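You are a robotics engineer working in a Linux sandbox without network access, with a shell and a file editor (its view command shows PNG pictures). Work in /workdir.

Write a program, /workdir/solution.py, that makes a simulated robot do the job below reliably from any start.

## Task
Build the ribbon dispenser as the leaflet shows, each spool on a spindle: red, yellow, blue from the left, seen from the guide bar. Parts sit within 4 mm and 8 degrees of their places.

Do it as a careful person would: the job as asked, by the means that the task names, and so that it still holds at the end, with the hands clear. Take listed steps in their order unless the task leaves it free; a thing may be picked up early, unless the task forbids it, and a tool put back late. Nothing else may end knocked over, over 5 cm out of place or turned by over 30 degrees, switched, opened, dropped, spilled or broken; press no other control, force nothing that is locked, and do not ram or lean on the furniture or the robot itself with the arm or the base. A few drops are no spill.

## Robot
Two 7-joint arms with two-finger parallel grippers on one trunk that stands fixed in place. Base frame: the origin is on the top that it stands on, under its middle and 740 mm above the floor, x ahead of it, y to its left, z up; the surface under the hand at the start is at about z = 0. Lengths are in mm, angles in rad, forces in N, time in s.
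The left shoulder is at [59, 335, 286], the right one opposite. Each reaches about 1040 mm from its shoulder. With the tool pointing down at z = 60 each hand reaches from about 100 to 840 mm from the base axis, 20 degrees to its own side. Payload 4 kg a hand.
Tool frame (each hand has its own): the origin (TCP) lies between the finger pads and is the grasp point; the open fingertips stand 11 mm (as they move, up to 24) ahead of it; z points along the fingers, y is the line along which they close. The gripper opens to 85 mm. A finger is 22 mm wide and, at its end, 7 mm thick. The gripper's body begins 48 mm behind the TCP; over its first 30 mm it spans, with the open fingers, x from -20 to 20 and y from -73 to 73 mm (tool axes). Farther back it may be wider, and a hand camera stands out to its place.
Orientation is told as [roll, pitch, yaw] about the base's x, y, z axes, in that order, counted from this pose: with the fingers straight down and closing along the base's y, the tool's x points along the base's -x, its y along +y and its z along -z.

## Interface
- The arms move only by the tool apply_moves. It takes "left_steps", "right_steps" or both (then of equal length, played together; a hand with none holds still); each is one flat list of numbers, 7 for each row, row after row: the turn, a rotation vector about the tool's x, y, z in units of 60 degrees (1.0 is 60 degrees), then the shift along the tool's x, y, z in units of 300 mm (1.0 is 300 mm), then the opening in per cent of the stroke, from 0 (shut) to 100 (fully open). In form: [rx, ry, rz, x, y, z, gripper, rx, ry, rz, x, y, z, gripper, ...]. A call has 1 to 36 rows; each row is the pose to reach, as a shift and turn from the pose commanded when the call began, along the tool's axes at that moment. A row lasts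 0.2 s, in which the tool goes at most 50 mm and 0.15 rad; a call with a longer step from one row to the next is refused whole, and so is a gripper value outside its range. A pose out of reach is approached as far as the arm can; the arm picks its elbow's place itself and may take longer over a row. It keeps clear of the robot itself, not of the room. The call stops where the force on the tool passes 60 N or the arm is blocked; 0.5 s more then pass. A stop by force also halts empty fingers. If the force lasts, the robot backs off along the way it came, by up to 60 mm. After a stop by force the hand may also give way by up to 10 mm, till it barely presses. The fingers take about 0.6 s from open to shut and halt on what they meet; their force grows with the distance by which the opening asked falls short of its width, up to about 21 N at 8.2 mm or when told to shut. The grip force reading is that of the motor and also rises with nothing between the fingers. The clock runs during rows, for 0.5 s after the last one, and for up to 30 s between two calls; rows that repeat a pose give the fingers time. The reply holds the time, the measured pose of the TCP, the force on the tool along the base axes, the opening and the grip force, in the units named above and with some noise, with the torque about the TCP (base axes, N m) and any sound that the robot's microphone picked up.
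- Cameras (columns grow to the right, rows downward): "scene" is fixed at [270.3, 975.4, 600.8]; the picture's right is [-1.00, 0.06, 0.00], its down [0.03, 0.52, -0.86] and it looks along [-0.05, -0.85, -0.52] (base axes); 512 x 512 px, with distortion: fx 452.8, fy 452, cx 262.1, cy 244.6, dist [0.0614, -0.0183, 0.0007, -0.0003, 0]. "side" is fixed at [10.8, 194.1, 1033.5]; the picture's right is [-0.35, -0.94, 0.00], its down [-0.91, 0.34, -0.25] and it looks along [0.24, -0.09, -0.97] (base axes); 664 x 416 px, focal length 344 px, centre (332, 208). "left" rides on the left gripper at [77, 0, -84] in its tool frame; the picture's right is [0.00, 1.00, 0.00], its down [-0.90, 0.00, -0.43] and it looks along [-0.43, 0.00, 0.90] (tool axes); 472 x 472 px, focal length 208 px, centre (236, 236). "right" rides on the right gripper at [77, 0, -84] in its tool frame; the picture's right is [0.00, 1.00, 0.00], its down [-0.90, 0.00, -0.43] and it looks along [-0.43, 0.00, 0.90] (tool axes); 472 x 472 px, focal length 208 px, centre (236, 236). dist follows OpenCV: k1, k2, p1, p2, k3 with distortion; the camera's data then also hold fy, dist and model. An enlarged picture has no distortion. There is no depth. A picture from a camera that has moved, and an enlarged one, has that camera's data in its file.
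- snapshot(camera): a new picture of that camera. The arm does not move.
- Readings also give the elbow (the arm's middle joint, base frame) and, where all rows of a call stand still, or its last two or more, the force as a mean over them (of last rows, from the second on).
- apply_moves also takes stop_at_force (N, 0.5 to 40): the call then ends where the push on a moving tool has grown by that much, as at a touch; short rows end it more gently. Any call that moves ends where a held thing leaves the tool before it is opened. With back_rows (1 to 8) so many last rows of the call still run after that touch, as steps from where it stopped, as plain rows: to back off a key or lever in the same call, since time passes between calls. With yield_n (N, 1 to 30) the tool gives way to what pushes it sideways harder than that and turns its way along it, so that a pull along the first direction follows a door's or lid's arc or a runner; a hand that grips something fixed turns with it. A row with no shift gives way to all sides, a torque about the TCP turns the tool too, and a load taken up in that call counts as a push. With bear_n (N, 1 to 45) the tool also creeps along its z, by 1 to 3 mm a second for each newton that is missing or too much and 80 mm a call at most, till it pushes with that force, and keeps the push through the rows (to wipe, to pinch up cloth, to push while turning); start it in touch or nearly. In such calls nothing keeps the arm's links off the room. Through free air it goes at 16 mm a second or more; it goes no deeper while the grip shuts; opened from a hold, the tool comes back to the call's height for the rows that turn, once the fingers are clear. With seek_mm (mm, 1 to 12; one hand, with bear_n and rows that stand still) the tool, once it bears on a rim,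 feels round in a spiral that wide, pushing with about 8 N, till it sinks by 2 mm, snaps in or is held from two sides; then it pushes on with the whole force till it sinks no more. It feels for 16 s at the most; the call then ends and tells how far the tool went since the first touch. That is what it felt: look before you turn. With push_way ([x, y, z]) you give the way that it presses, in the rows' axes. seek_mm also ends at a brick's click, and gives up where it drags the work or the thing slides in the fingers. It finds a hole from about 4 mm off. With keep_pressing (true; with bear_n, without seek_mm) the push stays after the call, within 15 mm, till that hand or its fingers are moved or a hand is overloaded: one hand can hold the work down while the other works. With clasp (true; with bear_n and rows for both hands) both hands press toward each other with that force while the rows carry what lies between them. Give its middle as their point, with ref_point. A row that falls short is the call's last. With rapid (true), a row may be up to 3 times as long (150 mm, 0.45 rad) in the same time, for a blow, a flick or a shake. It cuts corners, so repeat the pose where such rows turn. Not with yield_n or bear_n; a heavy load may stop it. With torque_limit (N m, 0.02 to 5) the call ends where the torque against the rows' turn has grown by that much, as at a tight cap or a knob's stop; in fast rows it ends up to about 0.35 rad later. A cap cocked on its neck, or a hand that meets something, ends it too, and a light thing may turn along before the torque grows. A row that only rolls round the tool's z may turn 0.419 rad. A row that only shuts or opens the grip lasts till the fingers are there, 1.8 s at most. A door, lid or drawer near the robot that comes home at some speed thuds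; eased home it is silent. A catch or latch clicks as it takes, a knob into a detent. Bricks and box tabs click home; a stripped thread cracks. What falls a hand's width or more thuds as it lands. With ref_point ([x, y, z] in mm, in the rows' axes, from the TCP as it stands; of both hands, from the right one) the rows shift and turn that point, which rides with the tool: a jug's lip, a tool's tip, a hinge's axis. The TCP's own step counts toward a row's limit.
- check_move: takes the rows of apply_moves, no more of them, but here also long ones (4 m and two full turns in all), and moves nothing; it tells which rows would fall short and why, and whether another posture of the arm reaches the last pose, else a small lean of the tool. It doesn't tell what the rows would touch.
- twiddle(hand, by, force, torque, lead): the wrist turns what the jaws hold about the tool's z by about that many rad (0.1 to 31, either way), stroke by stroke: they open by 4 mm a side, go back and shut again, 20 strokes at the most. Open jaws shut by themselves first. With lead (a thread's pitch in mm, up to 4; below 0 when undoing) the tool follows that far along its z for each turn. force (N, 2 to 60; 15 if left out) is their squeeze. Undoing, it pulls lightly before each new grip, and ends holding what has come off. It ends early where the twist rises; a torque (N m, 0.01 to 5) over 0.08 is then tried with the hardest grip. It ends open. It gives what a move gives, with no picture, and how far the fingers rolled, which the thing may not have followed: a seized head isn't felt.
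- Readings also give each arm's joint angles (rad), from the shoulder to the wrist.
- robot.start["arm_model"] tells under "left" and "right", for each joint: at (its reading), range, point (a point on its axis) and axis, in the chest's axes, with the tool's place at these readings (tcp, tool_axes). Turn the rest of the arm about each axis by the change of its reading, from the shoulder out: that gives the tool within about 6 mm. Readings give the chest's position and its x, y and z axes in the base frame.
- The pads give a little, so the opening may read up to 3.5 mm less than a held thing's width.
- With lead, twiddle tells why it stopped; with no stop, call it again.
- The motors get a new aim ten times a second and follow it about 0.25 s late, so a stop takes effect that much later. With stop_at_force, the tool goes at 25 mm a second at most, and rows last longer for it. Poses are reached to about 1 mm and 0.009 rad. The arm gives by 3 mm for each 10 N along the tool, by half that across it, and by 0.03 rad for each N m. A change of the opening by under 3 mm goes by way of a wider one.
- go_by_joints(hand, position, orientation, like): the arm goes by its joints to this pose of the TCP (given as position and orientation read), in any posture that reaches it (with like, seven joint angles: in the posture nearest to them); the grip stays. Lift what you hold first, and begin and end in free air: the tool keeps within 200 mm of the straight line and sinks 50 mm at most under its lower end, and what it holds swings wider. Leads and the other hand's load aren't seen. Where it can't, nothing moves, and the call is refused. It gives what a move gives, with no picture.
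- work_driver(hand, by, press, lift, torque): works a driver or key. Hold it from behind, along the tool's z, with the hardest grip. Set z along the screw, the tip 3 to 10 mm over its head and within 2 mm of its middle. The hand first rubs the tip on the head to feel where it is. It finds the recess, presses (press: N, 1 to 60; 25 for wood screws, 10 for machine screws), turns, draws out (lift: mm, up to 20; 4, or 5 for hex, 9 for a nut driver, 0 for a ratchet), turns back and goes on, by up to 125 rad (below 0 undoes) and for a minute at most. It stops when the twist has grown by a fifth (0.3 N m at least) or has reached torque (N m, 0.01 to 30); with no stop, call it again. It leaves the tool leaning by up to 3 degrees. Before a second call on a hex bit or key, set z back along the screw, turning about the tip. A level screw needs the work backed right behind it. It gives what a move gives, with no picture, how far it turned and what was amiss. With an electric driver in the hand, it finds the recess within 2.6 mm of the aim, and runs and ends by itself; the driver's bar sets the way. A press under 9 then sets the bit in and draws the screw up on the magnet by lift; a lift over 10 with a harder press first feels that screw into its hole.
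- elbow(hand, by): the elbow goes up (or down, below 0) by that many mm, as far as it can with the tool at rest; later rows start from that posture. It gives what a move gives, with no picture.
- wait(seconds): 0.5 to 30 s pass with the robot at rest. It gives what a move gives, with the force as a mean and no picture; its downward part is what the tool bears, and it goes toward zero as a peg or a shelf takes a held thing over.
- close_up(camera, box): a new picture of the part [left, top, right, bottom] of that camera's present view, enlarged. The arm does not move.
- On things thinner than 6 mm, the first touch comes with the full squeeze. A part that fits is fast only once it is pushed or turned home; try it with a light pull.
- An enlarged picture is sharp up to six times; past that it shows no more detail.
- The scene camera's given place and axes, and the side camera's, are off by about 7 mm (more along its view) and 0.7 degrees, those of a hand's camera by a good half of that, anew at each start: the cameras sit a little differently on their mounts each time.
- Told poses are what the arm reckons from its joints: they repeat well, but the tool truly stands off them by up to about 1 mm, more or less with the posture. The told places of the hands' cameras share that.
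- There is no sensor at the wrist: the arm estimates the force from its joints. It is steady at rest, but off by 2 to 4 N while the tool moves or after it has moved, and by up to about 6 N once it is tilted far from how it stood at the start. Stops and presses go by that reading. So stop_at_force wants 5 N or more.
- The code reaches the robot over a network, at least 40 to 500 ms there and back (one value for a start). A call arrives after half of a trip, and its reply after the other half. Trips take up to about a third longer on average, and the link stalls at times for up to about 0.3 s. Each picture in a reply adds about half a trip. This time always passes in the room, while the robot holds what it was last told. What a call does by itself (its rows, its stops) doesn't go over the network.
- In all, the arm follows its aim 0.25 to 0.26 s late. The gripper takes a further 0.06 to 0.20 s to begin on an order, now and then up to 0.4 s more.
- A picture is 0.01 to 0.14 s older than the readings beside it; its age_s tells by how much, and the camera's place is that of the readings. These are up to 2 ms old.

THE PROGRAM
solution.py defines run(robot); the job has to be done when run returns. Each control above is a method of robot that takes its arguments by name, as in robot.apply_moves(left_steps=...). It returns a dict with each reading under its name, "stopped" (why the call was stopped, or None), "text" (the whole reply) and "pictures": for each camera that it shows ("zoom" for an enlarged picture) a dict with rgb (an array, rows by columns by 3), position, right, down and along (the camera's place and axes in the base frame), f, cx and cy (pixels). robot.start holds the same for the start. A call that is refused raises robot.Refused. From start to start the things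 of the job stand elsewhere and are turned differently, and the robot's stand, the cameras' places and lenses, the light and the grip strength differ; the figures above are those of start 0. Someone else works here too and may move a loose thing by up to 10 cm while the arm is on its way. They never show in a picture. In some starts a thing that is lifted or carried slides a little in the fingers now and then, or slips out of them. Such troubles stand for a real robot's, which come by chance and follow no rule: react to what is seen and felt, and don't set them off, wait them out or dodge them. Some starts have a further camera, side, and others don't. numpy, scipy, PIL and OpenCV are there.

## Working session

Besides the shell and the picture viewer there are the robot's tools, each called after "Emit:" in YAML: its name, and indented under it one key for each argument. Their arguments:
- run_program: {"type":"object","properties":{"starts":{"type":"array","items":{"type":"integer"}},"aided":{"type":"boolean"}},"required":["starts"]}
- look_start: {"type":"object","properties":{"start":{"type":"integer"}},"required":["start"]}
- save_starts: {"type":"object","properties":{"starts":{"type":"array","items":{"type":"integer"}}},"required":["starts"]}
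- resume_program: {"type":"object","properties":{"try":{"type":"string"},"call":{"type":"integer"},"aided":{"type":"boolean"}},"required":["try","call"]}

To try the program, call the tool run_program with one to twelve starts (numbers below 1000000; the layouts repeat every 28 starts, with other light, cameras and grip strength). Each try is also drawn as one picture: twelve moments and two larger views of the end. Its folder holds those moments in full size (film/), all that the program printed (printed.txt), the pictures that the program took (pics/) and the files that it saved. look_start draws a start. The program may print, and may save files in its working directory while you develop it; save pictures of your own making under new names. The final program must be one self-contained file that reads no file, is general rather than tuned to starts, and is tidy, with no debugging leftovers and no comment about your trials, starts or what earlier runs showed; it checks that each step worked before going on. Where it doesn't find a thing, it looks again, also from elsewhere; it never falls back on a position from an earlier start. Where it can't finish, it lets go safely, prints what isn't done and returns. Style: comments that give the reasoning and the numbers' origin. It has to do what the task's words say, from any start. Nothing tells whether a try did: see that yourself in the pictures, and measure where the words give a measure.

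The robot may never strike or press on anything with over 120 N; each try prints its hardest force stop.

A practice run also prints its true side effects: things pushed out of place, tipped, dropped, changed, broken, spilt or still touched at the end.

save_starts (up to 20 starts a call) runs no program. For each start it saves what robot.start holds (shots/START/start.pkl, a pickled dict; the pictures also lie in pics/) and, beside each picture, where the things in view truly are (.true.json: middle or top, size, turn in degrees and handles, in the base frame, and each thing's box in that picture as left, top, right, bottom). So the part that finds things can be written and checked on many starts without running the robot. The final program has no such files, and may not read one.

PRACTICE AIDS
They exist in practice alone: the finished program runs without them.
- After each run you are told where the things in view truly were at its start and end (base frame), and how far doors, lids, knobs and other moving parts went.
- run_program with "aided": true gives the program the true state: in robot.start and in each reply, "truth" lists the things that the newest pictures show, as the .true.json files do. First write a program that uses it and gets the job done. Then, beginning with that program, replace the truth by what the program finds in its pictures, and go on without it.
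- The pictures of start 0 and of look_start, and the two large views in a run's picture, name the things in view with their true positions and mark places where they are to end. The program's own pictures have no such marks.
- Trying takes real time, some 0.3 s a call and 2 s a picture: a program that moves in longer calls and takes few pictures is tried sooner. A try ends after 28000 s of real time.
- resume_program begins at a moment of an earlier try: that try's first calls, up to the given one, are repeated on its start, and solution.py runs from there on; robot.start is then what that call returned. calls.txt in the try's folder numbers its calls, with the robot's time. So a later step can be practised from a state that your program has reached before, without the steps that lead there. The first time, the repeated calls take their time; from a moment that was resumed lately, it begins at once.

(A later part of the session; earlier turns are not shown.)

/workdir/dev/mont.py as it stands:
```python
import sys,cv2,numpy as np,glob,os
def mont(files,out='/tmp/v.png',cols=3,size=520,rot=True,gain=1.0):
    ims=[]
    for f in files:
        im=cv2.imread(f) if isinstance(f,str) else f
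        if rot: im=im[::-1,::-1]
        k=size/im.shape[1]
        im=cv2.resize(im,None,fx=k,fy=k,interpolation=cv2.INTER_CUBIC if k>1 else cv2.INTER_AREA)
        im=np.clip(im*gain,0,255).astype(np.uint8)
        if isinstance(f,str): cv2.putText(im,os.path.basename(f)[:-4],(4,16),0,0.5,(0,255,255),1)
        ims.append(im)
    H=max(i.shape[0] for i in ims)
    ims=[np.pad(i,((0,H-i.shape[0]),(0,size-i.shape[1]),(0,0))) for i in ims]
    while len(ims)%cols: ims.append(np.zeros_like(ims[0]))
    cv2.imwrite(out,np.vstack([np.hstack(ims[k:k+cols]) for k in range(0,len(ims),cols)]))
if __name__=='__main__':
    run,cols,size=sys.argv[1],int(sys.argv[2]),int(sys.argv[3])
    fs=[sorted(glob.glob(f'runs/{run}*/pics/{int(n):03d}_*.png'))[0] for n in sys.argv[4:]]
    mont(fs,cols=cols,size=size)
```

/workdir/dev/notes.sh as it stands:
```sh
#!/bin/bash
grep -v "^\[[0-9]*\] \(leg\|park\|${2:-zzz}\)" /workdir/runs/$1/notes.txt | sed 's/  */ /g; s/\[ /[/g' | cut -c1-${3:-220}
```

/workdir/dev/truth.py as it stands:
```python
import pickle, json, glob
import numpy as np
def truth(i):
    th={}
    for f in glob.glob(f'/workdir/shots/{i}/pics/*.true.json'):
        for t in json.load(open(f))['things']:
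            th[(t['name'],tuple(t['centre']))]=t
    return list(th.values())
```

```bash
cd /workdir && cat src/40_arm.py src/50_hand.py src/05_dev.py src/10_geom.py
```

```text
# ----------------------------------------------------------------------------------------------
# Arms: kinematics from robot.start["arm_model"], and balls round the links for collisions.
# ----------------------------------------------------------------------------------------------

TOOL_DOWN = frame(np.diag([-1.0, 1.0, -1.0]))       # the orientation that reads [0, 0, 0]
SWIVELS = np.array([0, 15, -15, 30, -30, 50, -50]) * DEG    # of the elbow, from straight up


def balls_along(start, end, radius):
    count = int(np.linalg.norm(np.subtract(end, start)) / radius) + 2
    return np.c_[np.linspace(start, end, count), np.full(count, radius)]


# In the tool frame: the hand camera, the box opposite it, the wrist's own sensor, the wrist.
HAND_BALLS = np.vstack([[(84, 0, -95, 22), (58, 0, -108, 12), (-43, 0, -90, 22), (-43, 0, -106, 22)],
                        balls_along((66, -30, -150), (66, 30, -150), 23),
                        balls_along((0, 0, -120), (0, 0, -270), 41)])
# The fingers at any opening, as the other hand has to reckon with them.
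FINGER_BALLS = np.vstack([balls_along((0, -50, -60), (0, 50, -60), 34), balls_along((0, -40, -5), (0, 40, -5), 34)])


def about(axis, angles):
    """Rotation matrices about one axis, or one axis for each angle."""
    return Rotation.from_rotvec(np.asarray(angles)[:, None] * axis).as_matrix()


def zyz_angles(rotations):
    """Angles about z, y, z; of the two solutions, the one with the smaller first angle."""
    first = np.arctan2(rotations[:, 1, 2], rotations[:, 0, 2])
    second = np.arccos(np.clip(rotations[:, 2, 2], -1, 1))
    third = np.arctan2(rotations[:, 2, 1], -rotations[:, 2, 0])
    flip = np.abs(first) > np.pi / 2
    return wrapped(first + flip * np.pi), np.where(flip, -second, second), wrapped(third + flip * np.pi)


def wrapped(angle):
    return (angle + np.pi) % (2 * np.pi) - np.pi


class Arm:
    """With all joints at zero the arm stands upright, its joints about z, y, z, y, z, y, z."""

    def __init__(self, model, chest):
        undo, self.points, self.axes = chest, [], []
        for axis, point, angle in zip(model["axis"], model["point"], model["at"]):
            axis, point = unit(np.array(axis, float)), np.array(point, float)
            self.points.append(apply(undo, point))
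            self.axes.append(undo[:3, :3] @ axis)
            undo = undo @ shift(*point) @ turn(*(-angle * axis)) @ shift(*-point)
        tool_axes = Rotation.from_matrix(np.array(model["tool_axes"]).T).as_matrix()
        self.home = undo @ frame(tool_axes, model["tcp"])
        self.low, self.high = np.array(model["range"]).T
        self.signs = np.sign([axis[2 - k % 2] for k, axis in enumerate(self.axes)])
        x, y = self.points[0][:2]
        self.shoulder, elbow, wrist = (np.array([x, y, self.points[k][2]]) for k in (1, 3, 5))
        self.upper, self.fore = elbow[2] - self.shoulder[2], wrist[2] - elbow[2]
        self.hand = self.home[2, 3] - wrist[2]
        side = np.array([0, 20.0, 0])
        groups = [(1, balls_along((x, y, 30), self.shoulder - 60 * UP, 47)),
                  (1, balls_along(self.shoulder - side, self.shoulder + side, 50)),
                  (3, balls_along(self.shoulder + 70 * UP, elbow - 70 * UP, 50)),
                  (4, balls_along(elbow - side, elbow + side, 51)),
                  (5, balls_along(elbow + 70 * UP, wrist - 55 * UP, 44)),
                  (6, balls_along(wrist - 0.7 * side, wrist + 0.7 * side, 41)),
                  (7, np.c_[apply(self.home, HAND_BALLS[:, :3]), HAND_BALLS[:, 3]])]
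        self.link_of = np.concatenate([np.full(len(balls), link) for link, balls in groups])
        balls = np.vstack([balls for _, balls in groups])
        self.centres, self.radii = balls[:, :3], balls[:, 3]
        self.column = np.vstack([groups[0][1], np.r_[self.shoulder, 70]])      # at any heading

    def links(self, postures):
        """For each posture, how the fixed foot and the seven links have moved from zero."""
        moved = [np.tile(np.eye(4), (len(postures), 1, 1))]
        for axis, point, angles in zip(self.axes, self.points, np.transpose(postures)):
            joint = moved[0].copy()
            joint[:, :3, :3] = about(axis, angles)
            joint[:, :3, 3] = point - joint[:, :3, :3] @ point
            moved.append(moved[-1] @ joint)
        return np.stack(moved, 1)

    def tools(self, postures):
        return self.links(postures)[:, 7] @ self.home

    def balls(self, postures):
        moved = self.links(postures)[:, self.link_of]
        return np.einsum("pbij,bj->pbi", moved[..., :3, :3], self.centres) + moved[..., :3, 3]

    def within(self, posture):
        return bool(np.all((posture > self.low + 0.02) & (posture < self.high - 0.02)))

    def solve(self, poses, swivels):
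        """Postures for the poses, and their least room to a joint's end (below 0: out of reach).

        The closed form takes the joint axes to meet. They miss by some mm, so the wrist's aim is
        corrected by what the first answer falls short.
        """
        y_axis = np.array([0.0, 1.0, 0.0])
        aim = poses[:, :3, 3] - self.hand * poses[:, :3, 2] - self.shoulder
        for _ in range(2):
            span = np.linalg.norm(aim, axis=1)
            cosine = (span ** 2 - self.upper ** 2 - self.fore ** 2) / (2 * self.upper * self.fore)
            bend = np.arccos(np.clip(cosine, -1, 1))
            lift = np.arccos(aim[:, 2] / span) - np.arctan2(self.fore * np.sin(bend),
                                                            self.upper + self.fore * np.cos(bend))
            azimuth = np.arctan2(aim[:, 1], aim[:, 0])
            facing = about(UP, azimuth)
            upper = about(unit(aim), swivels) @ facing @ about(y_axis, lift)
            first, second, third = zyz_angles(facing.transpose(0, 2, 1) @ upper)
            rest = (upper @ about(y_axis, bend)).transpose(0, 2, 1) @ poses[:, :3, :3] @ self.home[:3, :3].T
            postures = np.c_[wrapped(azimuth + first), second, third, bend,
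                             np.transpose(zyz_angles(rest))] * self.signs
            aim = aim + poses[:, :3, 3] - self.tools(postures)[:, :3, 3]
        room = np.minimum(postures - self.low, self.high - postures)
        room[:, 3] = np.minimum(room[:, 3] * 3, bend - 0.3)     # a nearly straight arm tracks badly
        room[:, 6] -= 0.25      # near its end the robot spares this joint by swinging the elbow
        return postures, room.min(1)


# ----------------------------------------------------------------------------------------------
# One hand: its moves, its grip and its camera.
# ----------------------------------------------------------------------------------------------

ROW_SHIFT, ROW_TURN, MOST_ROWS = 45.0, 0.14, 36      # a little under what a row may take
SHARPEST_BOX = 472 / 6                                # an enlargement is sharp up to six times


class Trouble(Exception):
    """A step did not go as planned; the job looks round again and goes on from what it sees."""


class Hopeless(Exception):
    """The job cannot be finished."""


class Hand:
    def __init__(self, robot, side):
        self.robot, self.side, self.other = robot, side, None
        start = robot.start
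        chest = frame(np.transpose(start["chest axes"]), start["chest position"])
        self.arm = Arm(start["arm_model"][side], chest)
        self.read(start)
        self.aim, self.opening = self.pose, min(STROKE, self.width)
        self.mount = inverse(self.pose) @ View(start["pictures"][side]).told
        self.load, self.grasp = None, None      # what it holds, as a Thing in the tool frame, and how
        self.setbacks = 0       # how often this load has failed to get to its place
        self.park = self.posture
        self.failures = collections.Counter()       # how often each grasp has come to grief
        self.refused = []       # the two postures of each leg that go_by_joints would not go
        self.way_out = []       # poses that lead from between the things to free air, last first

    def read(self, reply):
        side = self.side
        rotation = Rotation.from_euler("xyz", reply[side + "_orientation"]).as_matrix()
        self.pose = frame(rotation, reply[side + "_position"]) @ TOOL_DOWN
        self.posture = np.array(reply[side + "_joint angles"], float)
        self.width = float(reply[side + "_width"])
        self.force = np.array(reply.get(side + "_mean force", reply[side + "_contact_force"]), float)  #dev

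    def dropped(self):
        return self.load is not None and self.width < self.grasp.width / 2

    def take_reply(self, reply, aim):
        """Returns why the move did not end well, or None."""
        self.read(reply)
        why = reply["stopped"]
        if not why and "out of reach" in reply["text"] and apart(self.pose, aim)[0] > 3:
            why = "out of reach"
        self.aim = self.pose if why else aim
        return f"the {self.load.name} has left the fingers" if self.dropped() else why

    def rows_to(self, poses, opening):
        """The flat list that apply_moves takes: steps from the present aim, along the tool's axes."""
        back, rows = inverse(self.aim), []
        for pose in poses:
            step = back @ pose
            rows += [*rotation_vector(step) / (60 * DEG), *step[:3, 3] / 300, 100 * opening / STROKE]
        return [float(number) for number in rows]

    def follow(self, poses, opening=None, **options):
        """Play one row for each pose. Returns why it was stopped, or None."""
        self.opening = self.opening if opening is None else float(np.clip(opening, 0, STROKE))
        for first in range(0, len(poses), MOST_ROWS):
            part = poses[first:first + MOST_ROWS]
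            steps = {self.side + "_steps": self.rows_to(part, self.opening)}
            if why := self.take_reply(self.robot.apply_moves(**steps, **options), part[-1]):
                return why
        return None

    def move(self, goal, step=ROW_SHIFT, opening=None, rest=0, **options):
        """Go straight to the goal, and rest there for so many rows."""
        twist = twist_between(self.aim, goal)
        count = int(max(np.linalg.norm(twist[:3]) / step, np.linalg.norm(twist[3:]) / ROW_TURN)) + 1
        poses = [nudged(self.aim, twist * (k + 1) / count) for k in range(count)]
        return self.follow(poses + [goal] * rest, opening, **options)

    def grip(self, opening):
        return self.follow([self.aim] * 2, opening)

    def swing(self, posture):
        """Go by the joints: rows that turn far let the elbow wander. Returns why it failed, or None."""
        pose = self.arm.tools(posture[None])[0]
        angles = Rotation.from_matrix((pose @ TOOL_DOWN)[:3, :3]).as_euler("xyz")
        try:
            reply = self.robot.go_by_joints(hand=self.side, position=pose[:3, 3].tolist(),
                                            orientation=angles.tolist(), like=posture.tolist())
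        except self.robot.Refused as refusal:
            self.refused.append(np.r_[self.posture, posture])
            return f"refused: {refusal}"
        return self.take_reply(reply, pose)

    def balls(self, posture=None):
        posture = self.posture if posture is None else posture
        fingers = apply(self.arm.tools(posture[None])[0], FINGER_BALLS[:, :3])
        return np.vstack([np.c_[self.arm.balls(posture[None])[0], self.arm.radii],
                          np.c_[fingers, FINGER_BALLS[:, 3]]])

    def hanging_posture(self, radius, height, azimuth=0.0, wrist=0.0):
        """The posture with the tool straight down, this far from the column."""
        x, y = self.arm.shoulder[:2] + radius * np.array([np.cos(azimuth), np.sin(azimuth)])
        pose = shift(x, y, height) @ turn(z=azimuth + np.pi) @ TOOL_DOWN
        return np.r_[self.arm.solve(pose[None], np.zeros(1))[0][0, :6], wrist]

    def parked(self):
        return np.abs(self.posture - self.park)[:6].max() < 0.25

    def held(self):
        """The load where it is now: a list of one Thing, or of none."""
        if self.load is None:
            return []
        return [Thing(self.load.name, self.load.shape, self.pose @ self.load.pose)]

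    def bore_slope(self, postures):
        """The most that a held spool with a spindle in it slopes in these postures."""
        if self.load is None or not self.load.riders:
            return 0.0
        return np.abs((self.arm.tools(postures) @ self.load.pose)[:, 2, 0]).max()

    def give_up_load(self):
        """Hand the load back, with its pose in the base frame again."""
        part, self.load = self.load, None
        part.move_to(self.pose @ part.pose)
        return part

    def view_of(self, picture, blockers=()):
        fingers = Thing("fingers", hand_shape(round(min(self.width, STROKE))), self.pose)
        balls = np.vstack([self.balls()[np.flatnonzero(self.arm.link_of < 7)], self.other.balls()])
        view = View(picture, self.pose @ self.mount, [fingers, *blockers], balls)
        view.hand, view.tool = self, self.pose
        return view

    def look(self, points=None, at_load=False):
        """A picture: the whole view, or enlarged to what shows these points."""
        blockers = [] if at_load else self.held()
        if points is None:
            return self.view_of(self.robot.snapshot(camera=self.side)["pictures"][self.side], blockers)
        whole = View(self.robot.start["pictures"][self.side], self.pose @ self.mount)
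        pixels = np.clip(whole.project(np.array(points)), 0, whole.size)
        low, high = pixels.min(0), pixels.max(0)
        half = np.clip((high - low).max() + 12, SHARPEST_BOX, whole.size.min()) / 2
        middle = np.clip((low + high) / 2, half, whole.size - half)
        box = [round(float(value)) for value in (*(middle - half), *(middle + half))]
        return self.view_of(self.robot.close_up(camera=self.side, box=box)["pictures"]["zoom"], blockers)

    def calibrate(self, views, thing, reach):
        """Find how the camera truly sits on the hand, from its pictures of one thing on the table.

        With the right mount, pictures from all sides agree on where the thing is; now they may
        differ by `reach` mm. The thing's pose is corrected too. If too few pictures show it well,
        nothing changes.
        """
        sightings = []
        for view in views:
            view.camera = view.tool @ self.mount
            fit = fit_edges(thing.shape, thing.pose, [view], (reach, reach, reach, 0.04, 0.04, 0.08),
                            search=slide_twists(reach, reach / 230))
            fit = fit_edges(thing.shape, fit.pose, [view], (8, 8, 8, 0.04, 0.04, 0.04))
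            if fit.support > 0.78:
                wander = np.diag([0.2, 0.2, 0.2, 0.001, 0.001, 0.001]) ** 2     # of the arm's own reading
                weights = np.linalg.cholesky(np.linalg.inv(fit.variance + wander)).T
                sightings.append((view.tool, inverse(view.camera) @ fit.pose, weights))
        if len(sightings) < 3:
            note("calibrate FAILED", self.side)
            return

        def unpack(numbers):
            return (self.mount @ nudged(np.eye(4), numbers[:6]),
                    on_table(*numbers[6:]))

        def misfit(numbers):
            mount, pose = unpack(numbers)
            return np.concatenate([numbers[:6] / (5, 5, 7, 0.008, 0.008, 0.008)] + [    # the stated play
                weights @ twist_between(pose, tool @ mount @ seen) for tool, seen, weights in sightings])

        guess = np.r_[np.zeros(6), thing.pose[:2, 3], heading(thing.pose)]
        solved = least_squares(misfit, guess, loss="soft_l1", x_scale="jac")
        note("calibrate", self.side, len(sightings), solved.x[:3], solved.x[3:6] * 1e3, np.abs(solved.fun).max())
        self.mount, thing.pose = unpack(solved.x)
import collections
WHY=collections.deque(maxlen=2000); NOTES=[]; FINDS=[]; VERBOSE=[False]
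def note(*a):
    import numpy as np
    f=lambda x: np.array2string(np.asarray(x,float),precision=2,suppress_small=True,max_line_width=200) if isinstance(x,(np.ndarray,float,np.floating)) else str(x)
    line=' '.join(f(x) for x in a)
    try: line='[%d] '%len(_REC[0].log)+line
    except Exception: pass
    NOTES.append(line)
    if VERBOSE[0]: print(line)
def note_find(score,fit): FINDS.append((round(float(score),2),round(float(fit.support),2),fit.count,fit.pose))
import collections
import contextlib
import copy
import functools
import itertools

import cv2
import numpy as np
from scipy.ndimage import gaussian_filter1d, maximum_filter, maximum_filter1d
from scipy.optimize import least_squares, linear_sum_assignment
from scipy.sparse.csgraph import dijkstra
from scipy.spatial import ConvexHull, cKDTree
from scipy.spatial.distance import cdist
from scipy.spatial.transform import Rotation

# ----------------------------------------------------------------------------------------------
# Rigid poses: 4 x 4 matrices, lengths in mm.
# ----------------------------------------------------------------------------------------------

DEG = np.pi / 180
UP = np.array([0.0, 0.0, 1.0])


def frame(rotation=None, origin=(0, 0, 0)):
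    pose = np.eye(4)
    if rotation is not None:
        pose[:3, :3] = rotation
    pose[:3, 3] = origin
    return pose


def shift(x=0.0, y=0.0, z=0.0):
    return frame(None, (x, y, z))


def turn(x=0.0, y=0.0, z=0.0):
    """The pose that turns by this rotation vector."""
    return frame(cv2.Rodrigues(np.array([x, y, z], float))[0])


def inverse(pose):
    return frame(pose[:3, :3].T, -pose[:3, :3].T @ pose[:3, 3])


def apply(pose, points):
    return np.asarray(points, float) @ pose[:3, :3].T + pose[:3, 3]


def rotation_vector(rotation):
    return Rotation.from_matrix(rotation[:3, :3]).as_rotvec()


def nudged(pose, twist):
    """The pose shifted by twist[:3] and turned about its own origin by twist[3:], in outer axes."""
    return frame(turn(*twist[3:])[:3, :3] @ pose[:3, :3], pose[:3, 3] + twist[:3])


def twist_between(start, end):
    """The twist with which nudged() takes start to end."""
    return np.r_[end[:3, 3] - start[:3, 3], rotation_vector(end[:3, :3] @ start[:3, :3].T)]


def apart(a, b):
    """Distance (mm) and angle (rad) between two poses."""
    twist = twist_between(a, b)
    return np.linalg.norm(twist[:3]), np.linalg.norm(twist[3:])


def unit(vector):
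    return vector / np.maximum(np.linalg.norm(vector, axis=-1, keepdims=True), 1e-9)


def thinned(points, cell):
    """One point out of each cube of this size."""
    return points[np.unique(np.floor(points / cell), axis=0, return_index=True)[1]]


def heading(pose):
    return np.arctan2(pose[1, 0], pose[0, 0])


def on_table(x, y, yaw, z=0.0):
    return shift(x, y, z) @ turn(z=yaw)
```

```bash
cd /workdir && cat src/20_shapes.py
```

```text
# ----------------------------------------------------------------------------------------------
# The things. Sizes were measured on enlarged pictures of the parts. Every part's x axis runs
# along the dispenser, y from the guide bar to the back and z up, so that in the finished
# dispenser all parts have the axes of the base.
# ----------------------------------------------------------------------------------------------

SLOT_X = (-72.0, -24.0, 24.0, 72.0)     # slots are 14.5 x 84.5 for cheeks of 14 x 84
SLOT_FLOOR, BASE_TOP = 10.0, 22.0
BAY_X = {"red": -48.0, "yellow": 0.0, "blue": 48.0}     # left to right, seen from the bar (-y)
AXLE_Y, AXLE_Z = 12.0, 68.0             # a spindle lying on the floors of the cheeks' pockets
BORE_PLAY = 0.5                         # a spool's bore is 13 wide, a spindle 12
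BAR_Y, BAR_Z = -31.0, 52.0              # the bar's middle, on the floors of the front notches
SPOOL_SEATS, SPOOL_SEAT_Z = (-88.0, 0.0, 88.0), 38.0
SPINDLE_SEATS, SPINDLE_SEAT_Z = (-45.0, 0.0, 45.0), 20.0


def box_corners(low, high):
    return np.array(list(itertools.product(*zip(low, high))), float)


class Shape:
    """Convex solids (what hides and collides) and edges (what shows in a picture)."""

    def __init__(self, colour=None):
        self.colour, self.core = colour, self       # the core is the part of it that has this colour
        self.pieces, self.tints, self.solids, self.corners = [], [], [], np.zeros((0, 3))
        self.lines, self.rings, self.drums = [], [], []

    def solid(self, corners, tint=None):
        corners = np.array(corners, float)
        self.pieces.append(corners)
        self.tints.append(tint or self.colour)
        self.solids.append(np.unique(ConvexHull(corners).equations.round(5), axis=0))
        self.corners = np.vstack([self.corners, corners])

    def path(self, points, closed=True):
        points = np.array(points, float)
        self.lines += list(zip(points, np.roll(points, -1, 0)))[:None if closed else -1]

    def block(self, low, high):
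        self.solid(box_corners(low, high))

    def box(self, low, high):
        self.block(low, high)
        pairs = itertools.combinations(box_corners(low, high), 2)
        self.lines += [(a, b) for a, b in pairs if (a != b).sum() == 1]

    def slab(self, x0, x1, profile, tint=None):
        self.solid([(x, y, z) for x in (x0, x1) for y, z in profile], tint)

    def drum(self, radius, x0, x1, outline=True, tint=None):
        angle = np.arange(20) * np.pi / 10
        self.slab(x0, x1, radius * np.c_[np.cos(angle), np.sin(angle)], tint)
        if outline:
            self.drums.append((radius, x0, x1))

    def joined(self, others):
        """This shape with the solids and straight edges of others, as (shape, pose), added."""
        whole = Shape(self.colour)
        whole.core = self.core
        for shape, pose in [(self, np.eye(4)), *others]:
            for corners, tint in zip(shape.pieces, shape.tints):
                whole.solid(apply(pose, corners), tint)
            whole.lines += [tuple(apply(pose, line)) for line in shape.lines]
        return whole

    def middle(self):
        return (self.corners.min(0) + self.corners.max(0)) / 2

    def middle_of(self, pose):
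        return pose @ shift(*self.middle)

    def radius(self):
        return np.linalg.norm(self.corners - self.middle, axis=1).max()

    def filling(self):
        """Points spread evenly through the inside, its outer skin included."""
        low, high = self.corners.min(0) + 0.3, self.corners.max(0) - 0.3
        step = max(3.0, self.radius / 12)
        axes = [np.linspace(a, b, int((b - a) / step) + 2) for a, b in zip(low, high)]
        points = np.stack(np.meshgrid(*axes), -1).reshape(-1, 3)
        return points[self.distance(points) < 0]

    def sparse_filling(self):
        return np.vstack([thinned(self.filling, 8), thinned(self.corners, 8)])

    def distance(self, points, most=np.inf):
        """Signed distance, up to `most`; beside a corner it comes out too small, which is the safe side."""
        result = np.full(points.shape[:-1], float(most))
        near = np.all(np.abs(points - self.middle) < self.corners.max(0) - self.middle + most, axis=-1)
        if near.any():
            close = points[near].T
            result[near] = np.min([(s[:, :3] @ close + s[:, 3:]).max(0) for s in self.solids], axis=0)
        return result

    def hides(self, points, eye, inset=0.3):
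        """Which of the points a solid hides from the eye. The inset spares the shape's own skin."""
        hidden = np.zeros(len(points), bool)
        for planes in self.solids:
            rate = (eye - points) @ planes[:, :3].T
            rate[np.abs(rate) < 1e-9] = 1e-9
            cross = -(points @ planes[:, :3].T + planes[:, 3] + inset) / rate
            hidden |= np.where(rate < 0, cross, 0).max(1) < np.where(rate > 0, cross, 1).min(1)
        return hidden

    def edge_points(self, eye, step):
        """Points and directions along the edges and, for this eye, the outlines of round parts."""
        lines = list(self.lines)
        for radius, x0, x1 in self.drums:
            toward = np.arctan2(eye[2], eye[1])
            half = np.arccos(min(1.0, radius / (np.hypot(eye[1], eye[2]) + 1e-9)))
            for angle in (toward - half, toward + half):
                y, z = radius * np.cos(angle), radius * np.sin(angle)
                lines.append((np.array([x0, y, z]), np.array([x1, y, z])))
        starts, ends = np.array(lines).transpose(1, 0, 2)
        counts = np.maximum(1, np.linalg.norm(ends - starts, axis=1) / step).astype(int)
        which = np.repeat(np.arange(len(lines)), counts)
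        share = np.concatenate([np.arange(1, n + 1) / (n + 1) for n in counts])
        points = [starts[which] + (ends - starts)[which] * share[:, None]]
        along = [unit(ends - starts)[which]]
        for radius, x in self.rings:
            angle = np.linspace(0, 2 * np.pi, max(8, int(2 * np.pi * radius / step)), endpoint=False)
            points.append(np.c_[0 * angle + x, radius * np.cos(angle), radius * np.sin(angle)])
            along.append(np.c_[0 * angle, -np.sin(angle), np.cos(angle)])
        return np.vstack(points), np.vstack(along)


def base_shape():
    shape = Shape("walnut")
    for z, side in itertools.product((0, BASE_TOP), (-1, 1)):   # the rounded corners are left out
        shape.path([(-89, side * 56, z), (89, side * 56, z)], False)
        shape.path([(side * 96, -49, z), (side * 96, 49, z)], False)
    for x, z in itertools.product(SLOT_X, (SLOT_FLOOR, BASE_TOP)):
        shape.path([(x + a * 7.25, b * 42.25, z) for a, b in ((-1, -1), (1, -1), (1, 1), (-1, 1))])
    shape.block((-96, -56, 0), (96, 56, SLOT_FLOOR))
    shape.block((-96, -56, 0), (96, -42.25, BASE_TOP))
    shape.block((-96, 42.25, 0), (96, 56, BASE_TOP))
    for x0, x1 in zip(np.r_[-96, np.add(SLOT_X, 7.25)], np.r_[np.add(SLOT_X, -7.25), 96]):
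        shape.block((x0, -56, 0), (x1, 56, BASE_TOP))
    return shape


def cheek_shape():
    """Origin under the middle of the foot. A 3.2 mm rib parts the two spindle pockets."""
    shape = Shape("white")
    back = [(42, 0), (42, 60), (32, 74)]
    pocket = [(21.4, 74), (18.4, 68), (18.4, 52), (5.6, 52), (5.6, 68), (2.6, 74)]
    slope = [(-8, 74), (-21, 46)]
    notch = [(-25.1, 46), (-26.6, 43.5), (-26.6, 32), (-35.4, 32), (-35.4, 43.5), (-36.9, 46)]
    front = [(-42, 46), (-42, 0)]
    for y, z in back + slope + notch + front:
        shape.path([(-7, y, z), (7, y, z)], False)
    for side in (-1, 1):
        shape.path([(side * 7, y, z) for y, z in back + pocket + slope + notch + front])
        shape.path([(side * 1.6, y, z) for y, z in pocket])
        for y, z in pocket:
            shape.path([(side * 1.6, y, z), (side * 7, y, z)], False)
    shape.block((-7, -42, 0), (7, 42, 32))
    shape.block((-7, -18, 0), (7, 42, 52))
    shape.block((-1.6, -8, 0), (1.6, 32, 74))
    shape.slab(-7, 7, [(-35.4, 0)] + notch[4:] + front)
    shape.slab(-7, 7, [(-26.6, 0), (0, 0), (0, 46)] + notch[:2])
    shape.slab(-7, 7, [(-21, 0), (5.6, 0)] + pocket[4:] + slope)
    shape.slab(-7, 7, [(18.4, 0)] + back + pocket[:2])
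    return shape


def spool_shape(colour):
    shape = Shape(colour)
    shape.drum(26.5, -12.5, 12.5)
    for side in (-1, 1):
        shape.drum(28, side * 12.5, side * 15, tint="white")
        shape.rings += [(28, side * 12.5), (26.5, side * 12.5)]
        shape.rings += [(radius, side * 15) for radius in (28, 23, 11, 6.75)]
    return shape


def spindle_shape():
    shape = Shape("steel")
    shape.drum(6, -20, 20)
    shape.drum(4.5, -21.5, 21.5, outline=False)
    shape.rings += [(6, -20), (6, 20), (4.5, -21.5), (4.5, 21.5)]
    return shape


def bar_shape():
    shape = Shape("brass")
    shape.box((-80.4, -3.8, -9.9), (80.4, 3.8, 9.9))
    shape.box((-87, -8.8, -9.9), (-80.4, 8.8, 9.9))
    shape.box((80.4, -8.8, -9.9), (87, 8.8, 9.9))
    return shape


def rest_shape(half_size, seats, rail_y, top):
    """A board with two 5 mm rails across it for each seat; x is along the seated part's axis."""
    shape = Shape("beech")
    x, y, z = half_size
    shape.box((-x, -y, 0), (x, y, z))
    for seat, side in itertools.product(seats, (-1, 1)):
        shape.box((-x, seat + side * rail_y - 2.5, z), (x, seat + side * rail_y + 2.5, top))
    return shape


def leaflet_shape():
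    """The leaning board, facing -y, with the wedge that its prop fills."""
    shape = Shape("print")
    shape.path([(-210, -96, 4), (210, -96, 4), (210, 69, 265), (-210, 69, 265)])
    shape.slab(-210, 210, [(-96, 0), (-96, 4), (69, 265), (72, 263), (97, 0)])
    return shape


def mast_shape():
    """The trunk's mast between the arms, in the base frame: foot, bracket and leaning pole."""
    shape = Shape()
    angle = np.arange(12) * np.pi / 6
    ring = np.c_[np.cos(angle), np.sin(angle), 0 * angle]
    shape.solid(np.vstack([48 * ring, 48 * ring + 55 * UP, 36 * ring + 88 * UP]))
    shape.block((-140, -24, 80), (73, 24, 114))
    shape.solid(np.vstack([24 * ring + (-17, 0, 95), 24 * ring + (-190, 0, 1000)]))
    return shape


BASE, CHEEK, SPINDLE, BAR = base_shape(), cheek_shape(), spindle_shape(), bar_shape()
SPOOLS = {colour: spool_shape(colour) for colour in BAY_X}
SPOOL_REST = rest_shape((35, 120, 10), SPOOL_SEATS, 20.5, 15)
SPINDLE_REST = rest_shape((13, 65, 14), SPINDLE_SEATS, 9.5, 19)
LEAFLET = leaflet_shape()
ROUND = (SPINDLE, *SPOOLS.values())
CARRIERS = (BASE, SPOOL_REST, SPINDLE_REST)


def resting(shape, **rotation):
    """The shape after this turn, on the table, with its middle over the origin."""
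    pose = turn(**rotation) @ shift(*-shape.middle)
    return shift(z=-apply(pose, shape.corners)[:, 2].min()) @ pose


# How a part can rest on the bare table. The first is the way it is wanted; from each of the
# others one pick and place, with the hand leaning, leads to an earlier one.
STANCES = {
    CHEEK: [np.eye(4), *(resting(CHEEK, **{axis: side * np.pi / 2}) for axis in "xy" for side in (-1, 1))],
    BAR: [resting(BAR), resting(BAR, y=np.pi / 2), resting(BAR, x=np.pi / 2)],
    **{shape: [resting(shape), resting(shape, y=np.pi / 2)] for shape in ROUND},
}


def levelled(pose):
    """A round part's pose, rolled about its axis until its z points up as far as it can."""
    return pose @ turn(x=np.arctan2(-pose[2, 1], pose[2, 2]))


def looks_alike(shape, pose, other, tolerance):
    """Whether the shape fills the same space at both poses, to this many mm."""
    return shape.distance(apply(inverse(other) @ pose, shape.corners)).max() < tolerance


class Thing:
    def __init__(self, name, shape, pose):
        self.name, self.shape, self.pose = name, shape, pose
        self.riders = []        # things that lie on it or in it

    def family(self):
        return [self, *(thing for rider in self.riders for thing in rider.family())]

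    def move_to(self, pose):
        for rider in self.riders:
            rider.move_to(pose @ inverse(self.pose) @ rider.pose)
        self.pose = pose

    @property
    def middle(self):
        return apply(self.pose, self.shape.middle)

    def bounds(self, spare=0.0):
        """The corners of a box round it."""
        corners = self.shape.corners
        return apply(self.pose, box_corners(corners.min(0) - spare, corners.max(0) + spare))

    def distance(self, points, most=np.inf):
        return self.shape.distance(apply(inverse(self.pose), points), most)

    def hides(self, points, eye, inset=0.3):
        back = inverse(self.pose)
        return self.shape.hides(apply(back, points), apply(back, eye), inset)


MAST = Thing("mast", mast_shape(), np.eye(4))


# ----------------------------------------------------------------------------------------------
# The hand, in its tool frame, measured on pictures taken by the other hand.
# ----------------------------------------------------------------------------------------------

STROKE = 85.0
PAD_HALF_WIDTH = 11.0


def tip_ahead(width):
    """How far the fingertips stand ahead of the TCP: they swing on 57 mm links."""
    return 11.0 + np.sqrt(57.0 ** 2 - (width / 2 - 5.0) ** 2) - np.sqrt(57.0 ** 2 - 37.5 ** 2)


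@functools.lru_cache(maxsize=None)
def hand_shape(width):
    """The fingers at this opening and the palm. The camera and the wrist are balls of the arm."""
    shape = Shape()
    gap, tip = width / 2, tip_ahead(width)
    elbow = 68.5 + 5.5 * np.sin(width / STROKE * 2.2)       # the outer link's upper joint
    for side in (-1, 1):
        def link(half, profile):
            shape.slab(-half, half, [(side * y, z) for y, z in profile])
        link(PAD_HALF_WIDTH, itertools.product((gap, gap + 7), (tip, tip - 38)))
        link(8, [(gap + 7, tip - 6), (gap + 12, tip - 6), (gap + 14, tip - 11),
                 (gap + 14, tip - 40), (gap + 7, tip - 40)])
        link(15, [(gap + 1, tip - 38), (gap + 14, tip - 37), (gap + 28, tip - 41),
                  (gap + 36, tip - 46), (gap + 30, tip - 57), (gap + 1, tip - 50)])
        link(15, [(gap + 36, tip - 46), (gap + 22, tip - 54), (elbow - 14, -88),
                  (elbow, -80), (elbow, -66)])
        link(19.5, [(gap + 1, tip - 52), (gap + 14, tip - 52), (19, -88), (6, -82)])
    shape.solid([(x * side, y * end, z) for side in (-1, 1) for end in (-1, 1)
                 for x, y, z in ((7, 18, -48), (19.5, 24, -54), (19.5, 40, -72), (19.5, 40, -100))])
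    return shape


@functools.lru_cache(maxsize=None)
def hand_points(width):
    """Points on the hand: close together on the fingers' ends, sparse farther back."""
    gap, tip = width / 2, tip_ahead(width)
    points = [hand_shape(width).corners, hand_shape(width).filling]
    for side in (-1, 1):
        for half, y0, y1, lowest in ((PAD_HALF_WIDTH, 0, 7, 0), (8, 7, 14, 9)):
            grid = np.meshgrid(np.linspace(-half, half, 6), side * (gap + np.linspace(y0, y1, 3)),
                               tip - np.linspace(lowest, 38, 10))
            points.append(np.stack(grid, -1).reshape(-1, 3))
    return np.vstack(points)



@functools.lru_cache(maxsize=None)
def sparse_hand_points(width):
    return thinned(hand_points(width), 14)
```

```bash
cd /workdir && cat /tmp/a283.py; cat dev/env.py; cat dev/kin.py; cat dev/kin2.py
```

```text
exec(open('/workdir/dev/env.py').read())
VERBOSE[0]=False
b=builder_from('020_start283'); b.scene.clutter=CLUTTER_HEIGHT
c=b.named('cheek')[0]
for h in b.hands:
  for g in GRASPS[CHEEK]:
    if not g.plain: continue
    WHY.clear(); w=best_way(b.scene,h,c,c.pose,g,TAKE)
    tool=c.pose@g.tool
    if h.side=='right' and slant_of(tool)<0.9: print(h.side,g.cost,round(slant_of(tool)/DEG),tool[:2,2],'cam',tool[:2,0],w is not None,collections.Counter(WHY).most_common(3))
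import sys,glob,pickle,time
sys.path.insert(0,'/workdir/dev')
for _f in sorted(glob.glob('/workdir/src/*.py')): exec(compile(open(_f).read(),_f,'exec'))
_JOB=[None]; VERBOSE[0]=True
from truth import truth
from mont import mont
np.set_printoptions(precision=2,suppress=True,linewidth=170)
def true_things(layout):
    out=[]
    for t in truth(layout%28):
        n=t['name']; x,y,z=t['centre']; a=t['yaw']*DEG
        if n=='dispenser base': out.append(Thing('base',BASE,on_table(x,y,a)))
        elif n=='dispenser cheek': out.append(Thing('cheek',CHEEK,on_table(x,y,a)))
        elif n=='spool spindle': out.append(Thing('spindle',SPINDLE,on_table(x,y,a+np.pi/2,z)))
        elif n.endswith('ribbon spool'): c=n.split()[0]; out.append(Thing(c+' spool',SPOOLS[c],on_table(x,y,a+np.pi/2,z)))
        elif n=='guide bar': out.append(Thing('bar',BAR,on_table(x,y,a,z)))
        elif n=='spindle rest': out.append(Thing(n,SPINDLE_REST,on_table(x,y,a)))
        elif n=='spool rest': out.append(Thing(n,SPOOL_REST,on_table(x,y,a)))
        elif n=='leaflet': out.append(Thing(n,LEAFLET,on_table(x,y,a)))
        else:
            s=Shape('other'); a_,b_,c_=t['size']; s.box((-a_/2,-b_/2,0),(a_/2,b_/2,c_)); out.append(Thing(n,s,on_table(x,y,a)))
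    return out
class FakeRobot:
    class Refused(Exception): pass
    def __init__(s,start): s.start=start
def load_log(run): return pickle.load(open(sorted(glob.glob(f'/workdir/runs/{run}*/log.pkl'),key=len)[0],'rb'))
def replay(log):
    """yields (index, hand or None, view)"""
    r=FakeRobot(log[0][2]); H={s:Hand(r,s) for s in('left','right')}
    H['left'].other,H['right'].other=H['right'],H['left']
    out=[]
    for i,(m,k,rep) in enumerate(log):
        if 'left_position' in rep:
            for h in H.values(): h.read(rep)
        for n,p in rep.get('pictures',{}).items():
            cam=k.get('camera',n)
            if cam in H: v=H[cam].view_of(p); v.side=cam; v.tool=H[cam].pose; v.posture=H[cam].posture; v.width=H[cam].width
            else: v=View(p,balls=np.vstack([H["left"].balls(),H["right"].balls()])); v.side=cam
            v.index=i; out.append(v)
    return H,out
def draw(view,things,scale=2,colour=(0,255,0),crop=None):
    im=cv2.resize(np.ascontiguousarray(view.rgb[:,:,::-1]),None,fx=scale,fy=scale,interpolation=cv2.INTER_CUBIC)
    for t in things:
        if view.depth(t.middle)<20: continue
        eye=apply(inverse(t.pose),view.eye)
        loc,_=t.shape.edge_points(eye,max(0.5,2.5/view.scale(t.middle)))
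        k=~t.shape.hides(loc,eye); P=apply(t.pose,loc[k])
        for o in things:
            if o is not t and len(P): P=P[~o.hides(P,view.eye)]
        px,s=view.open_at(P)
        for u,v in (px[s]+0.5)*scale-0.5: im[int(round(v)),int(round(u))]=colour
    if crop is not None:
        px=(view.project(crop)+.5)*scale; lo=np.clip(px.min(0)-10,0,None).astype(int); hi=(px.max(0)+10).astype(int); im=im[lo[1]:hi[1],lo[0]:hi[0]]
    return im
def plan_view(things,title='',extra=(),k=0.55):
    im=np.full((int(800*k),int(1300*k),3),255,np.uint8)
    P=lambda p:np.stack([(650-p[...,1])*k,(700-p[...,0])*k],-1).round().astype(np.int32)
    col={'red spool':(0,0,255),'yellow spool':(0,200,200),'blue spool':(255,0,0),'base':(30,60,120),'bar':(0,140,180)}
    for y in(330,-330):
        c=tuple(int(v) for v in P(np.array([60,y,0]))); cv2.circle(im,c,int(46*k),(120,120,120),-1); cv2.circle(im,c,int(242*k),(200,200,200),1)
    things=[MAST]+list(things)
    for i,t in enumerate(things):
        for c in t.shape.pieces: cv2.polylines(im,[cv2.convexHull(P(apply(t.pose,c)))],True,col.get(t.name,(0,0,0)),1)
        if t.name=='cheek': cv2.circle(im,tuple(int(v) for v in P(apply(t.pose,(0,-42,0)))),3,(0,160,0),-1); cv2.putText(im,str([u for u in things if u.name=='cheek'].index(t)),tuple(int(v)+6 for v in P(t.pose[:3,3])),0,0.4,(0,0,200),1)
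    cv2.putText(im,title,(5,20),0,0.7,(0,0,0),2); return im
SHAPES={'base':BASE,'cheek':CHEEK,'spindle':SPINDLE,'bar':BAR,'leaflet':LEAFLET,'spool rest':SPOOL_REST,'spindle rest':SPINDLE_REST,**{c+' spool':s for c,s in SPOOLS.items()}}
def load_run(run):
    log=load_log(run); st=pickle.load(open(sorted(glob.glob(f'/workdir/runs/{run}*/state.pkl'),key=len)[0],'rb'))
    H,views=replay(log); views=[v for v in views if v.side in H]
    for v in views: v.camera=v.tool@st['mounts'][v.side]
    return log,st,H,views,[Thing(n,SHAPES[n],p) for n,p in st['things'] if n in SHAPES]
def builder_from(run):
    log,st,H,views,things=load_run(run)
    b=Builder(FakeRobot(log[0][2]))
    for h in b.hands: h.mount=st['mounts'][h.side]; h.park=st['parks'][h.side]; h.posture=h.park
    b.scene.fence=st['fence']; b.scene.things=things; b.base=b.named('base')[0]
    return b
# offline planning test: perfect arm, perfect eyes
exec(open('/workdir/dev/env.py').read())
import io,contextlib
class KHand(Hand):
    def follow(s,poses,opening=None,**o):
        s.opening=s.opening if opening is None else float(opening)
        for p in poses:
            sw=np.arange(-60,61,3)*DEG; q,sl=s.arm.solve(np.tile(p,(len(sw),1,1)),sw)
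            s.posture=q[np.abs(q-s.posture).max(1).argmin()]
        s.aim=s.pose=poses[-1]
        s.width=s.opening if s.opening>0 else s.expect
        return None
    def swing(s,posture):
        s.posture=posture; s.aim=s.pose=s.arm.tools(posture[None])[0]; s.legs+=1; return None
    legs=0; expect=0
    def look(s,*a,**k): return None
class KB(Builder):
    def measure(s,*a,**k): return True
    def measure_load(s,*a,**k): return True
    def stick_out(s,h,seen): return 0.0
    def centre_spindle(s,plan):
        s.out.append("C%s%.0f(%.1f)"%(plan.hand.side[0].upper(),slant_of(plan.pick.at)/DEG,plan.cost)); plan.hand.expect=43; g=plan.hand.grip; plan.hand.grip=lambda o: g(max(o,43)); Builder.centre_spindle(s,plan); del plan.hand.grip
    def bare(s,pts): return True
    def take(s,plan):
        plan.hand.expect=plan.grasp.width
        s.out.append('%s%s%.0f(%.1f)'%(plan.part.name[:3],plan.hand.side[0].upper(),slant_of(plan.pick.at)/DEG,plan.cost)); Builder.take(s,plan)
    def set_down(s,hand,way,seen): s.out.append('DOWN%s'%(way.at@hand.load.pose)[:3,3].round()); Builder.set_down(s,hand,way,seen)
    def confirm(s,hand,part,seat):
        part.move_to(min(same_poses(part.shape, s.base.pose @ seat), key=lambda pose: apart(pose, part.pose)[1]))
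    def inspect(s): pass
    def look_again(s,near):
        s.out.append('LOOK%s'%[t.name for t in s.missing])
        while s.missing: s.put_in(s.missing.pop())
    def shove(s,plan): s.out.append('SHOVE'); Builder.shove(s,plan)
    def survey(s): pass
def make(k,things=None):
    st=pickle.load(open(f'/workdir/shots/{k}/start.pkl','rb'))
    b=KB(FakeRobot(st)); b.out=[]
    for h in b.hands: h.__class__=KHand
    b.scene.things=things or true_things(k); b.scene.clutter=CLUTTER_HEIGHT; b.base=b.named('base')[0]
    b.scene.fence=np.array([[-1.,0,-75.]]) if FENCE else b.scene.fence
    b.choose_parks()
    for h in b.hands: h.swing(h.park)
    return b
FENCE=False
if __name__=='__main__':
    VERBOSE[0]=False
    for k in map(int,sys.argv[1:]):
        t=time.process_time(); b=make(k); NOTES.clear()
        try: b.build(); r='ok'
        except Hopeless as e: r='HOPELESS '+str(e)
        print(k,r,'%.0fs'%(time.process_time()-t),'legs',sum(h.legs for h in b.hands),[n.split()[-1] for n in NOTES if 'front' in n],*b.out,flush=True)
# righting test: parts lie in random stances at random free places
src=open('/workdir/dev/kin.py').read().split("if __name__")[0]; exec(src)
VERBOSE[0]=False
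def setup(seed):
    r=np.random.default_rng(seed); k=seed%28; T=true_things(k); desc=[]
    names=[['cheek','bar'],['red spool','spindle'],['bar','blue spool'],['cheek','spindle']][seed%4]
    for n in names:
        t=[u for u in T if u.name==n][0]; S=STANCES[t.shape]; lv=[3,4,3,4,1,2][r.integers(6)] if n=='cheek' else len(S)-1
        while True:
            c=T[0].pose[:2,3] if r.random()<.5 else t.pose[:2,3]
            p=on_table(*(c+r.normal(0,90,2)),r.uniform(0,6.28))@S[lv]
            pts=apply(p,t.shape.filling)
            if p[0,3]>60 and min(np.hypot(p[0,3]-59,abs(p[1,3])-335),999)>100 and all(u.distance(pts*(1,1,0)+(0,0,4)).min()>0.5 for u in T+[MAST] if u is not t): break
        t.pose=p; desc.append('%s%d%s'%(n,lv,p[:2,3].round()))
        if n=='spindle': T=[u for u in T if u.name!='spindle' or u is t]+[u for u in T if u.name=='spindle' and u is not t]
    return k,T,desc
for seed in map(int,sys.argv[1:]):
    k,T,desc=setup(seed)
    t=time.process_time(); b=make(k,T); NOTES.clear()
    try: b.build(); res='ok'
    except Hopeless as e: res='HOPELESS '+str(e)
    print(seed,res,'%.0fs'%(time.process_time()-t),desc,*b.out,[n for n in NOTES if 'TROUBLE' in n][:2],flush=True)
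```

```bash
cd /workdir && bash dev/notes.sh 020_start293 'leg\|measure\|load free\|find \|width' 220 | head -150
```

```text
[25] calibrate left 6 [0.43 -2.48 -0.03] [-2.5 4.53 3.1 ] 1.
[25] calibrate left 9 [-0.01 0.04 0.14] [0.12 -0.09 0.17] 0.98
[36] calibrate right 6 [3.41 0.78 -1.9 ] [1.56 -0.19 -6.37] 1.12
[36] calibrate right 9 [0.02 0.09 -0.03] [0.29 -0.01 -0.16] 1.68
[36] leaflet [602.98 218.24 3.63 -91.79] [(0.87, 0.99, 1027), (0.87, 0.99, 1027), (0.87, 0.99, 1027)]
[36] front 1.96
[36] front 1.96
[36] take cheek right 0. 0.09 0.
[48] load cheek 0.92 302 [1.08 0.62 6.79 1. 17.72 -0.65]
[48] TROUBLE the cheek has slid in the fingers
[51] TROUBLE coming down: the cheek has left the fingers
[59] review spool rest 0.96 618
[59] review base 0.93 872
[59] review bar 0.98 309
[59] review cheek 0.95 262
[59] review red spool 0.93 386
[59] review blue spool 0.95 444
[59] locate cheek [((1.41, 0.78, 284), [255.0, 216.0, 10.0]), ((1.12, 0.82, 173), [290.0, 217.0, 42.0]), ((1.1, 0.82, 170), [216.0, 214.0, 42.0]), ((1.07, 0.81, 174), [290.0, 217.0, 42.0])]
[68] verify cheek 0.55 1362 [253.96 215.77 10.82] [-0.87 0.21 0.59 1.03 -1.5 -8.83]
[68] anyhow [0.79 0.8 0.79 0.8 0.79 0.54 0.53 0.54] 1436
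[68] verify free 0.8 1436 [261.17 215.9 15.02] [0.01 -0.14 0.99]
[68] take cheek right 0.27 1.84 0.
[79] TROUBLE coming down: the cheek has left the fingers
[87] review spool rest 0.94 626
[87] review base 0.83 872
[87] review bar 0.98 303
[87] review cheek 0.96 278
[87] review red spool 0.91 378
[87] review blue spool 0.93 448
[87] locate cheek [((1.21, 0.56, 106), [258.0, 176.0, 7.0]), ((1.15, 0.45, 80), [206.0, 223.0, 7.0]), ((1.01, 0.57, 102), [189.0, 205.0, 7.0]), ((1.09, 0.45, 129), [208.0, 154.0, 7.0])]
[96] verify cheek 0.33 536 [260.91 178.17 7.21] [3.39 2.6 0.14 -0.21 0.09 32.32]
[96] anyhow [0.95 0.95 0.95 0.95 0.95 0.95 0.95 0.95] 1334
[96] verify free 0.95 1334 [258.52 179.98 29.4 ] [-1. 0. -0.]
[96] take cheek left 10.38 45.01 0.
[109] load cheek 0.93 358 [0.15 0.94 0.58 -4.12 2.13 5.8 ]
[109] set down cheek True [233.84 -236.16 42. ] 44.89
[111] TROUBLE the left arm on its way: refused: it found no way there; nothing moved
[112] load cheek 0.92 360 [0.05 0.02 -0.03 0.4 0.39 1.72]
[112] set down cheek True [233.84 -236.16 42. ] 44.91
[113] TROUBLE the left arm on its way: refused: it found no way there; nothing moved
[119] review base 0.97 796
[119] review bar 0.96 274
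[119] review cheek 0.93 276
[119] review blue spool 0.87 308
[120] load cheek 0.92 359 [-0.14 -0.02 0.12 0.37 -5.74 -0.13]
[120] set down cheek True [233.84 -236.16 42. ] 44.58
[121] TROUBLE the left arm on its way: refused: it found no way there; nothing moved
[127] review base 0.98 795
[127] review bar 0.96 273
[127] review cheek 0.97 276
[127] review blue spool 0.88 310
[128] load cheek 0.94 402 [-0.6 0.02 6.15 2.45 4.43 11.14]
[128] set down cheek True [233.84 -236.16 42. ] 44.84
[129] TROUBLE the left arm on its way: refused: it found no way there; nothing moved
[135] review base 0.97 779
[135] review bar 0.96 273
[135] review cheek 0.96 276
[135] review blue spool 0.87 315
[136] load cheek 0.95 418 [0.08 0.01 -0.07 -0.65 -0.26 0.08]
[136] set down cheek True [233.84 -236.16 42. ] 44.82
[138] TROUBLE the left arm on its way: the cheek has left the fingers
[148] review cheek 0.92 345
[148] review cheek 0.91 325
[148] review cheek 0.94 323
[148] locate cheek [((1.4, 0.89, 264), [195.0, -275.0, 7.0]), ((1.19, 0.52, 246), [202.0, -222.0, 7.0]), ((1.19, 0.5, 286), [144.0, -261.0, 7.0]), ((1.1, 0.57, 246), [195.0, -275.0, 7.0])]
[157] verify cheek 0.94 1257 [195.14 -274.52 7.4 ] [-0.3 0.14 0.04 0.21 -1.03 -3.94]
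[157] take cheek left 0. 0.02 0.
[169] load cheek 0.9 325 [0.23 0.32 -0.15 5.2 3.17 -2.89]
[172] load cheek 0.89 322 [0.03 0.01 -0.01 0.03 0.94 0.07]
[175] lower None [-0.46 0.01 0.08] [0.8 0.7 1.3]
[180] seated cheek 0.94 263 [-0.05 -0.11 0.1 1.5 -1.69 -3.06]
[180] take cheek left 0.01 0.13 0.
[192] load cheek 0.9 324 [0.27 0.22 -0.21 -1.09 0.85 2.18]
[195] load cheek 0.9 326 [0.08 0. -0.04 0.05 0.42 -0.08]
[198] lower None [-0.48 -0.27 0.29] [0.8 0.6 6. ]
[203] seated cheek 0.93 203 [0.03 0.06 0.03 1.04 0.75 4.06]
[203] take cheek left 0.01 0.13 0.
[215] load cheek 0.89 324 [0.17 0.33 -0.12 3.43 3.33 -1.72]
[218] load cheek 0.9 324 [0.02 0.01 -0.03 -0.11 -0.08 0.19]
[221] lower stopped in row 5 (left hand): the force on the tool changed by as much as was asked; the commanded pose now lies on the row's line, as far along as the tool got [-0.13 0.04 0.35] [0.8 -0.4 1.9]
[226] seated cheek 0.94 203 [-0.25 0.29 0.03 -2.04 0.85 1.52]
[226] take cheek left 12.26 35.99 0.
[236] load cheek 0.96 374 [-0. 0.04 0.2 1.68 3.11 1.22]
[236] set down cheek True [433. -140. 42.] 54.27
[237] TROUBLE the left arm on its way: the cheek has left the fingers
[245] review spindle rest 0.92 410
[245] locate cheek [((1.22, 0.92, 328), [745.0, -118.0, 8.0]), ((0.96, 0.58, 317), [746.0, -119.0, 7.0]), ((0.99, 0.51, 289), [702.0, -87.0, 7.0]), ((0.98, 0.52, 292), [696.0, -141.0, 7.0])]
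[256] verify cheek 0.93 1285 [744.61 -117.85 7.37] [0.1 0.51 -0.14 -0.07 -1.39 0.8 ]
[256] shove cheek right [707.65 -119.49 7.29] [-90.33 -62.77 0. ] 50. [702.87 -61.71 29.04]
[261] shoved None [4. 3.1 0.4]
[271] review spindle rest 0.92 463
[271] locate cheek [((1.31, 0.95, 278), [739.0, -119.0, 7.0]), ((1.1, 0.46, 263), [685.0, -93.0, 7.0]), ((1.06, 0.5, 284), [738.0, -117.0, 7.0]), ((1.03, 0.49, 257), [682.0, -108.0, 7.0])]
[280] verify cheek 0.93 1306 [738.58 -118.94 7.98] [-0.04 -0.25 0.57 1.61 1.93 -0.31]
[280] TROUBLE the cheek is not where it should be
[286] review spindle rest 0.9 432
[286] locate cheek [((1.45, 0.95, 273), [739.0, -119.0, 8.0]), ((1.34, 0.94, 263), [739.0, -119.0, 7.0]), ((1.12, 0.53, 250), [685.0, -93.0, 7.0]), ((1.04, 0.55, 267), [739.0, -119.0, 7.0])]
[295] verify cheek 0.93 1293 [738.54 -118.62 7.45] [-0.16 0.29 -0.74 1.31 -2.58 0.03]
[295] TROUBLE the cheek is not where it should be
[301] review spindle rest 0.91 427
[301] locate cheek [((1.45, 0.94, 262), [739.0, -119.0, 8.0]), ((1.34, 0.94, 262), [739.0, -119.0, 7.0]), ((1.11, 0.51, 250), [685.0, -93.0, 7.0]), ((1.04, 0.56, 267), [739.0, -119.0, 7.0])]
[310] verify cheek 0.94 1294 [738.87 -118.64 7.36] [0.12 0.19 -0.21 -0.08 -2.96 3.68]
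[310] TROUBLE the cheek is not where it should be
[316] review spindle rest 0.92 431
[316] locate cheek [((1.44, 0.93, 262), [739.0, -119.0, 8.0]), ((1.33, 0.92, 263), [739.0, -119.0, 7.0]), ((1.12, 0.48, 250), [685.0, -94.0, 7.0]), ((1.12, 0.47, 236), [683.0, -151.0, 7.0])]
[325] verify cheek 0.92 1292 [738.63 -118.84 7.66] [-0.19 0.16 -0.1 0.3 -0.58 0.55]
[325] END no hand can bring the cheek to its place
```

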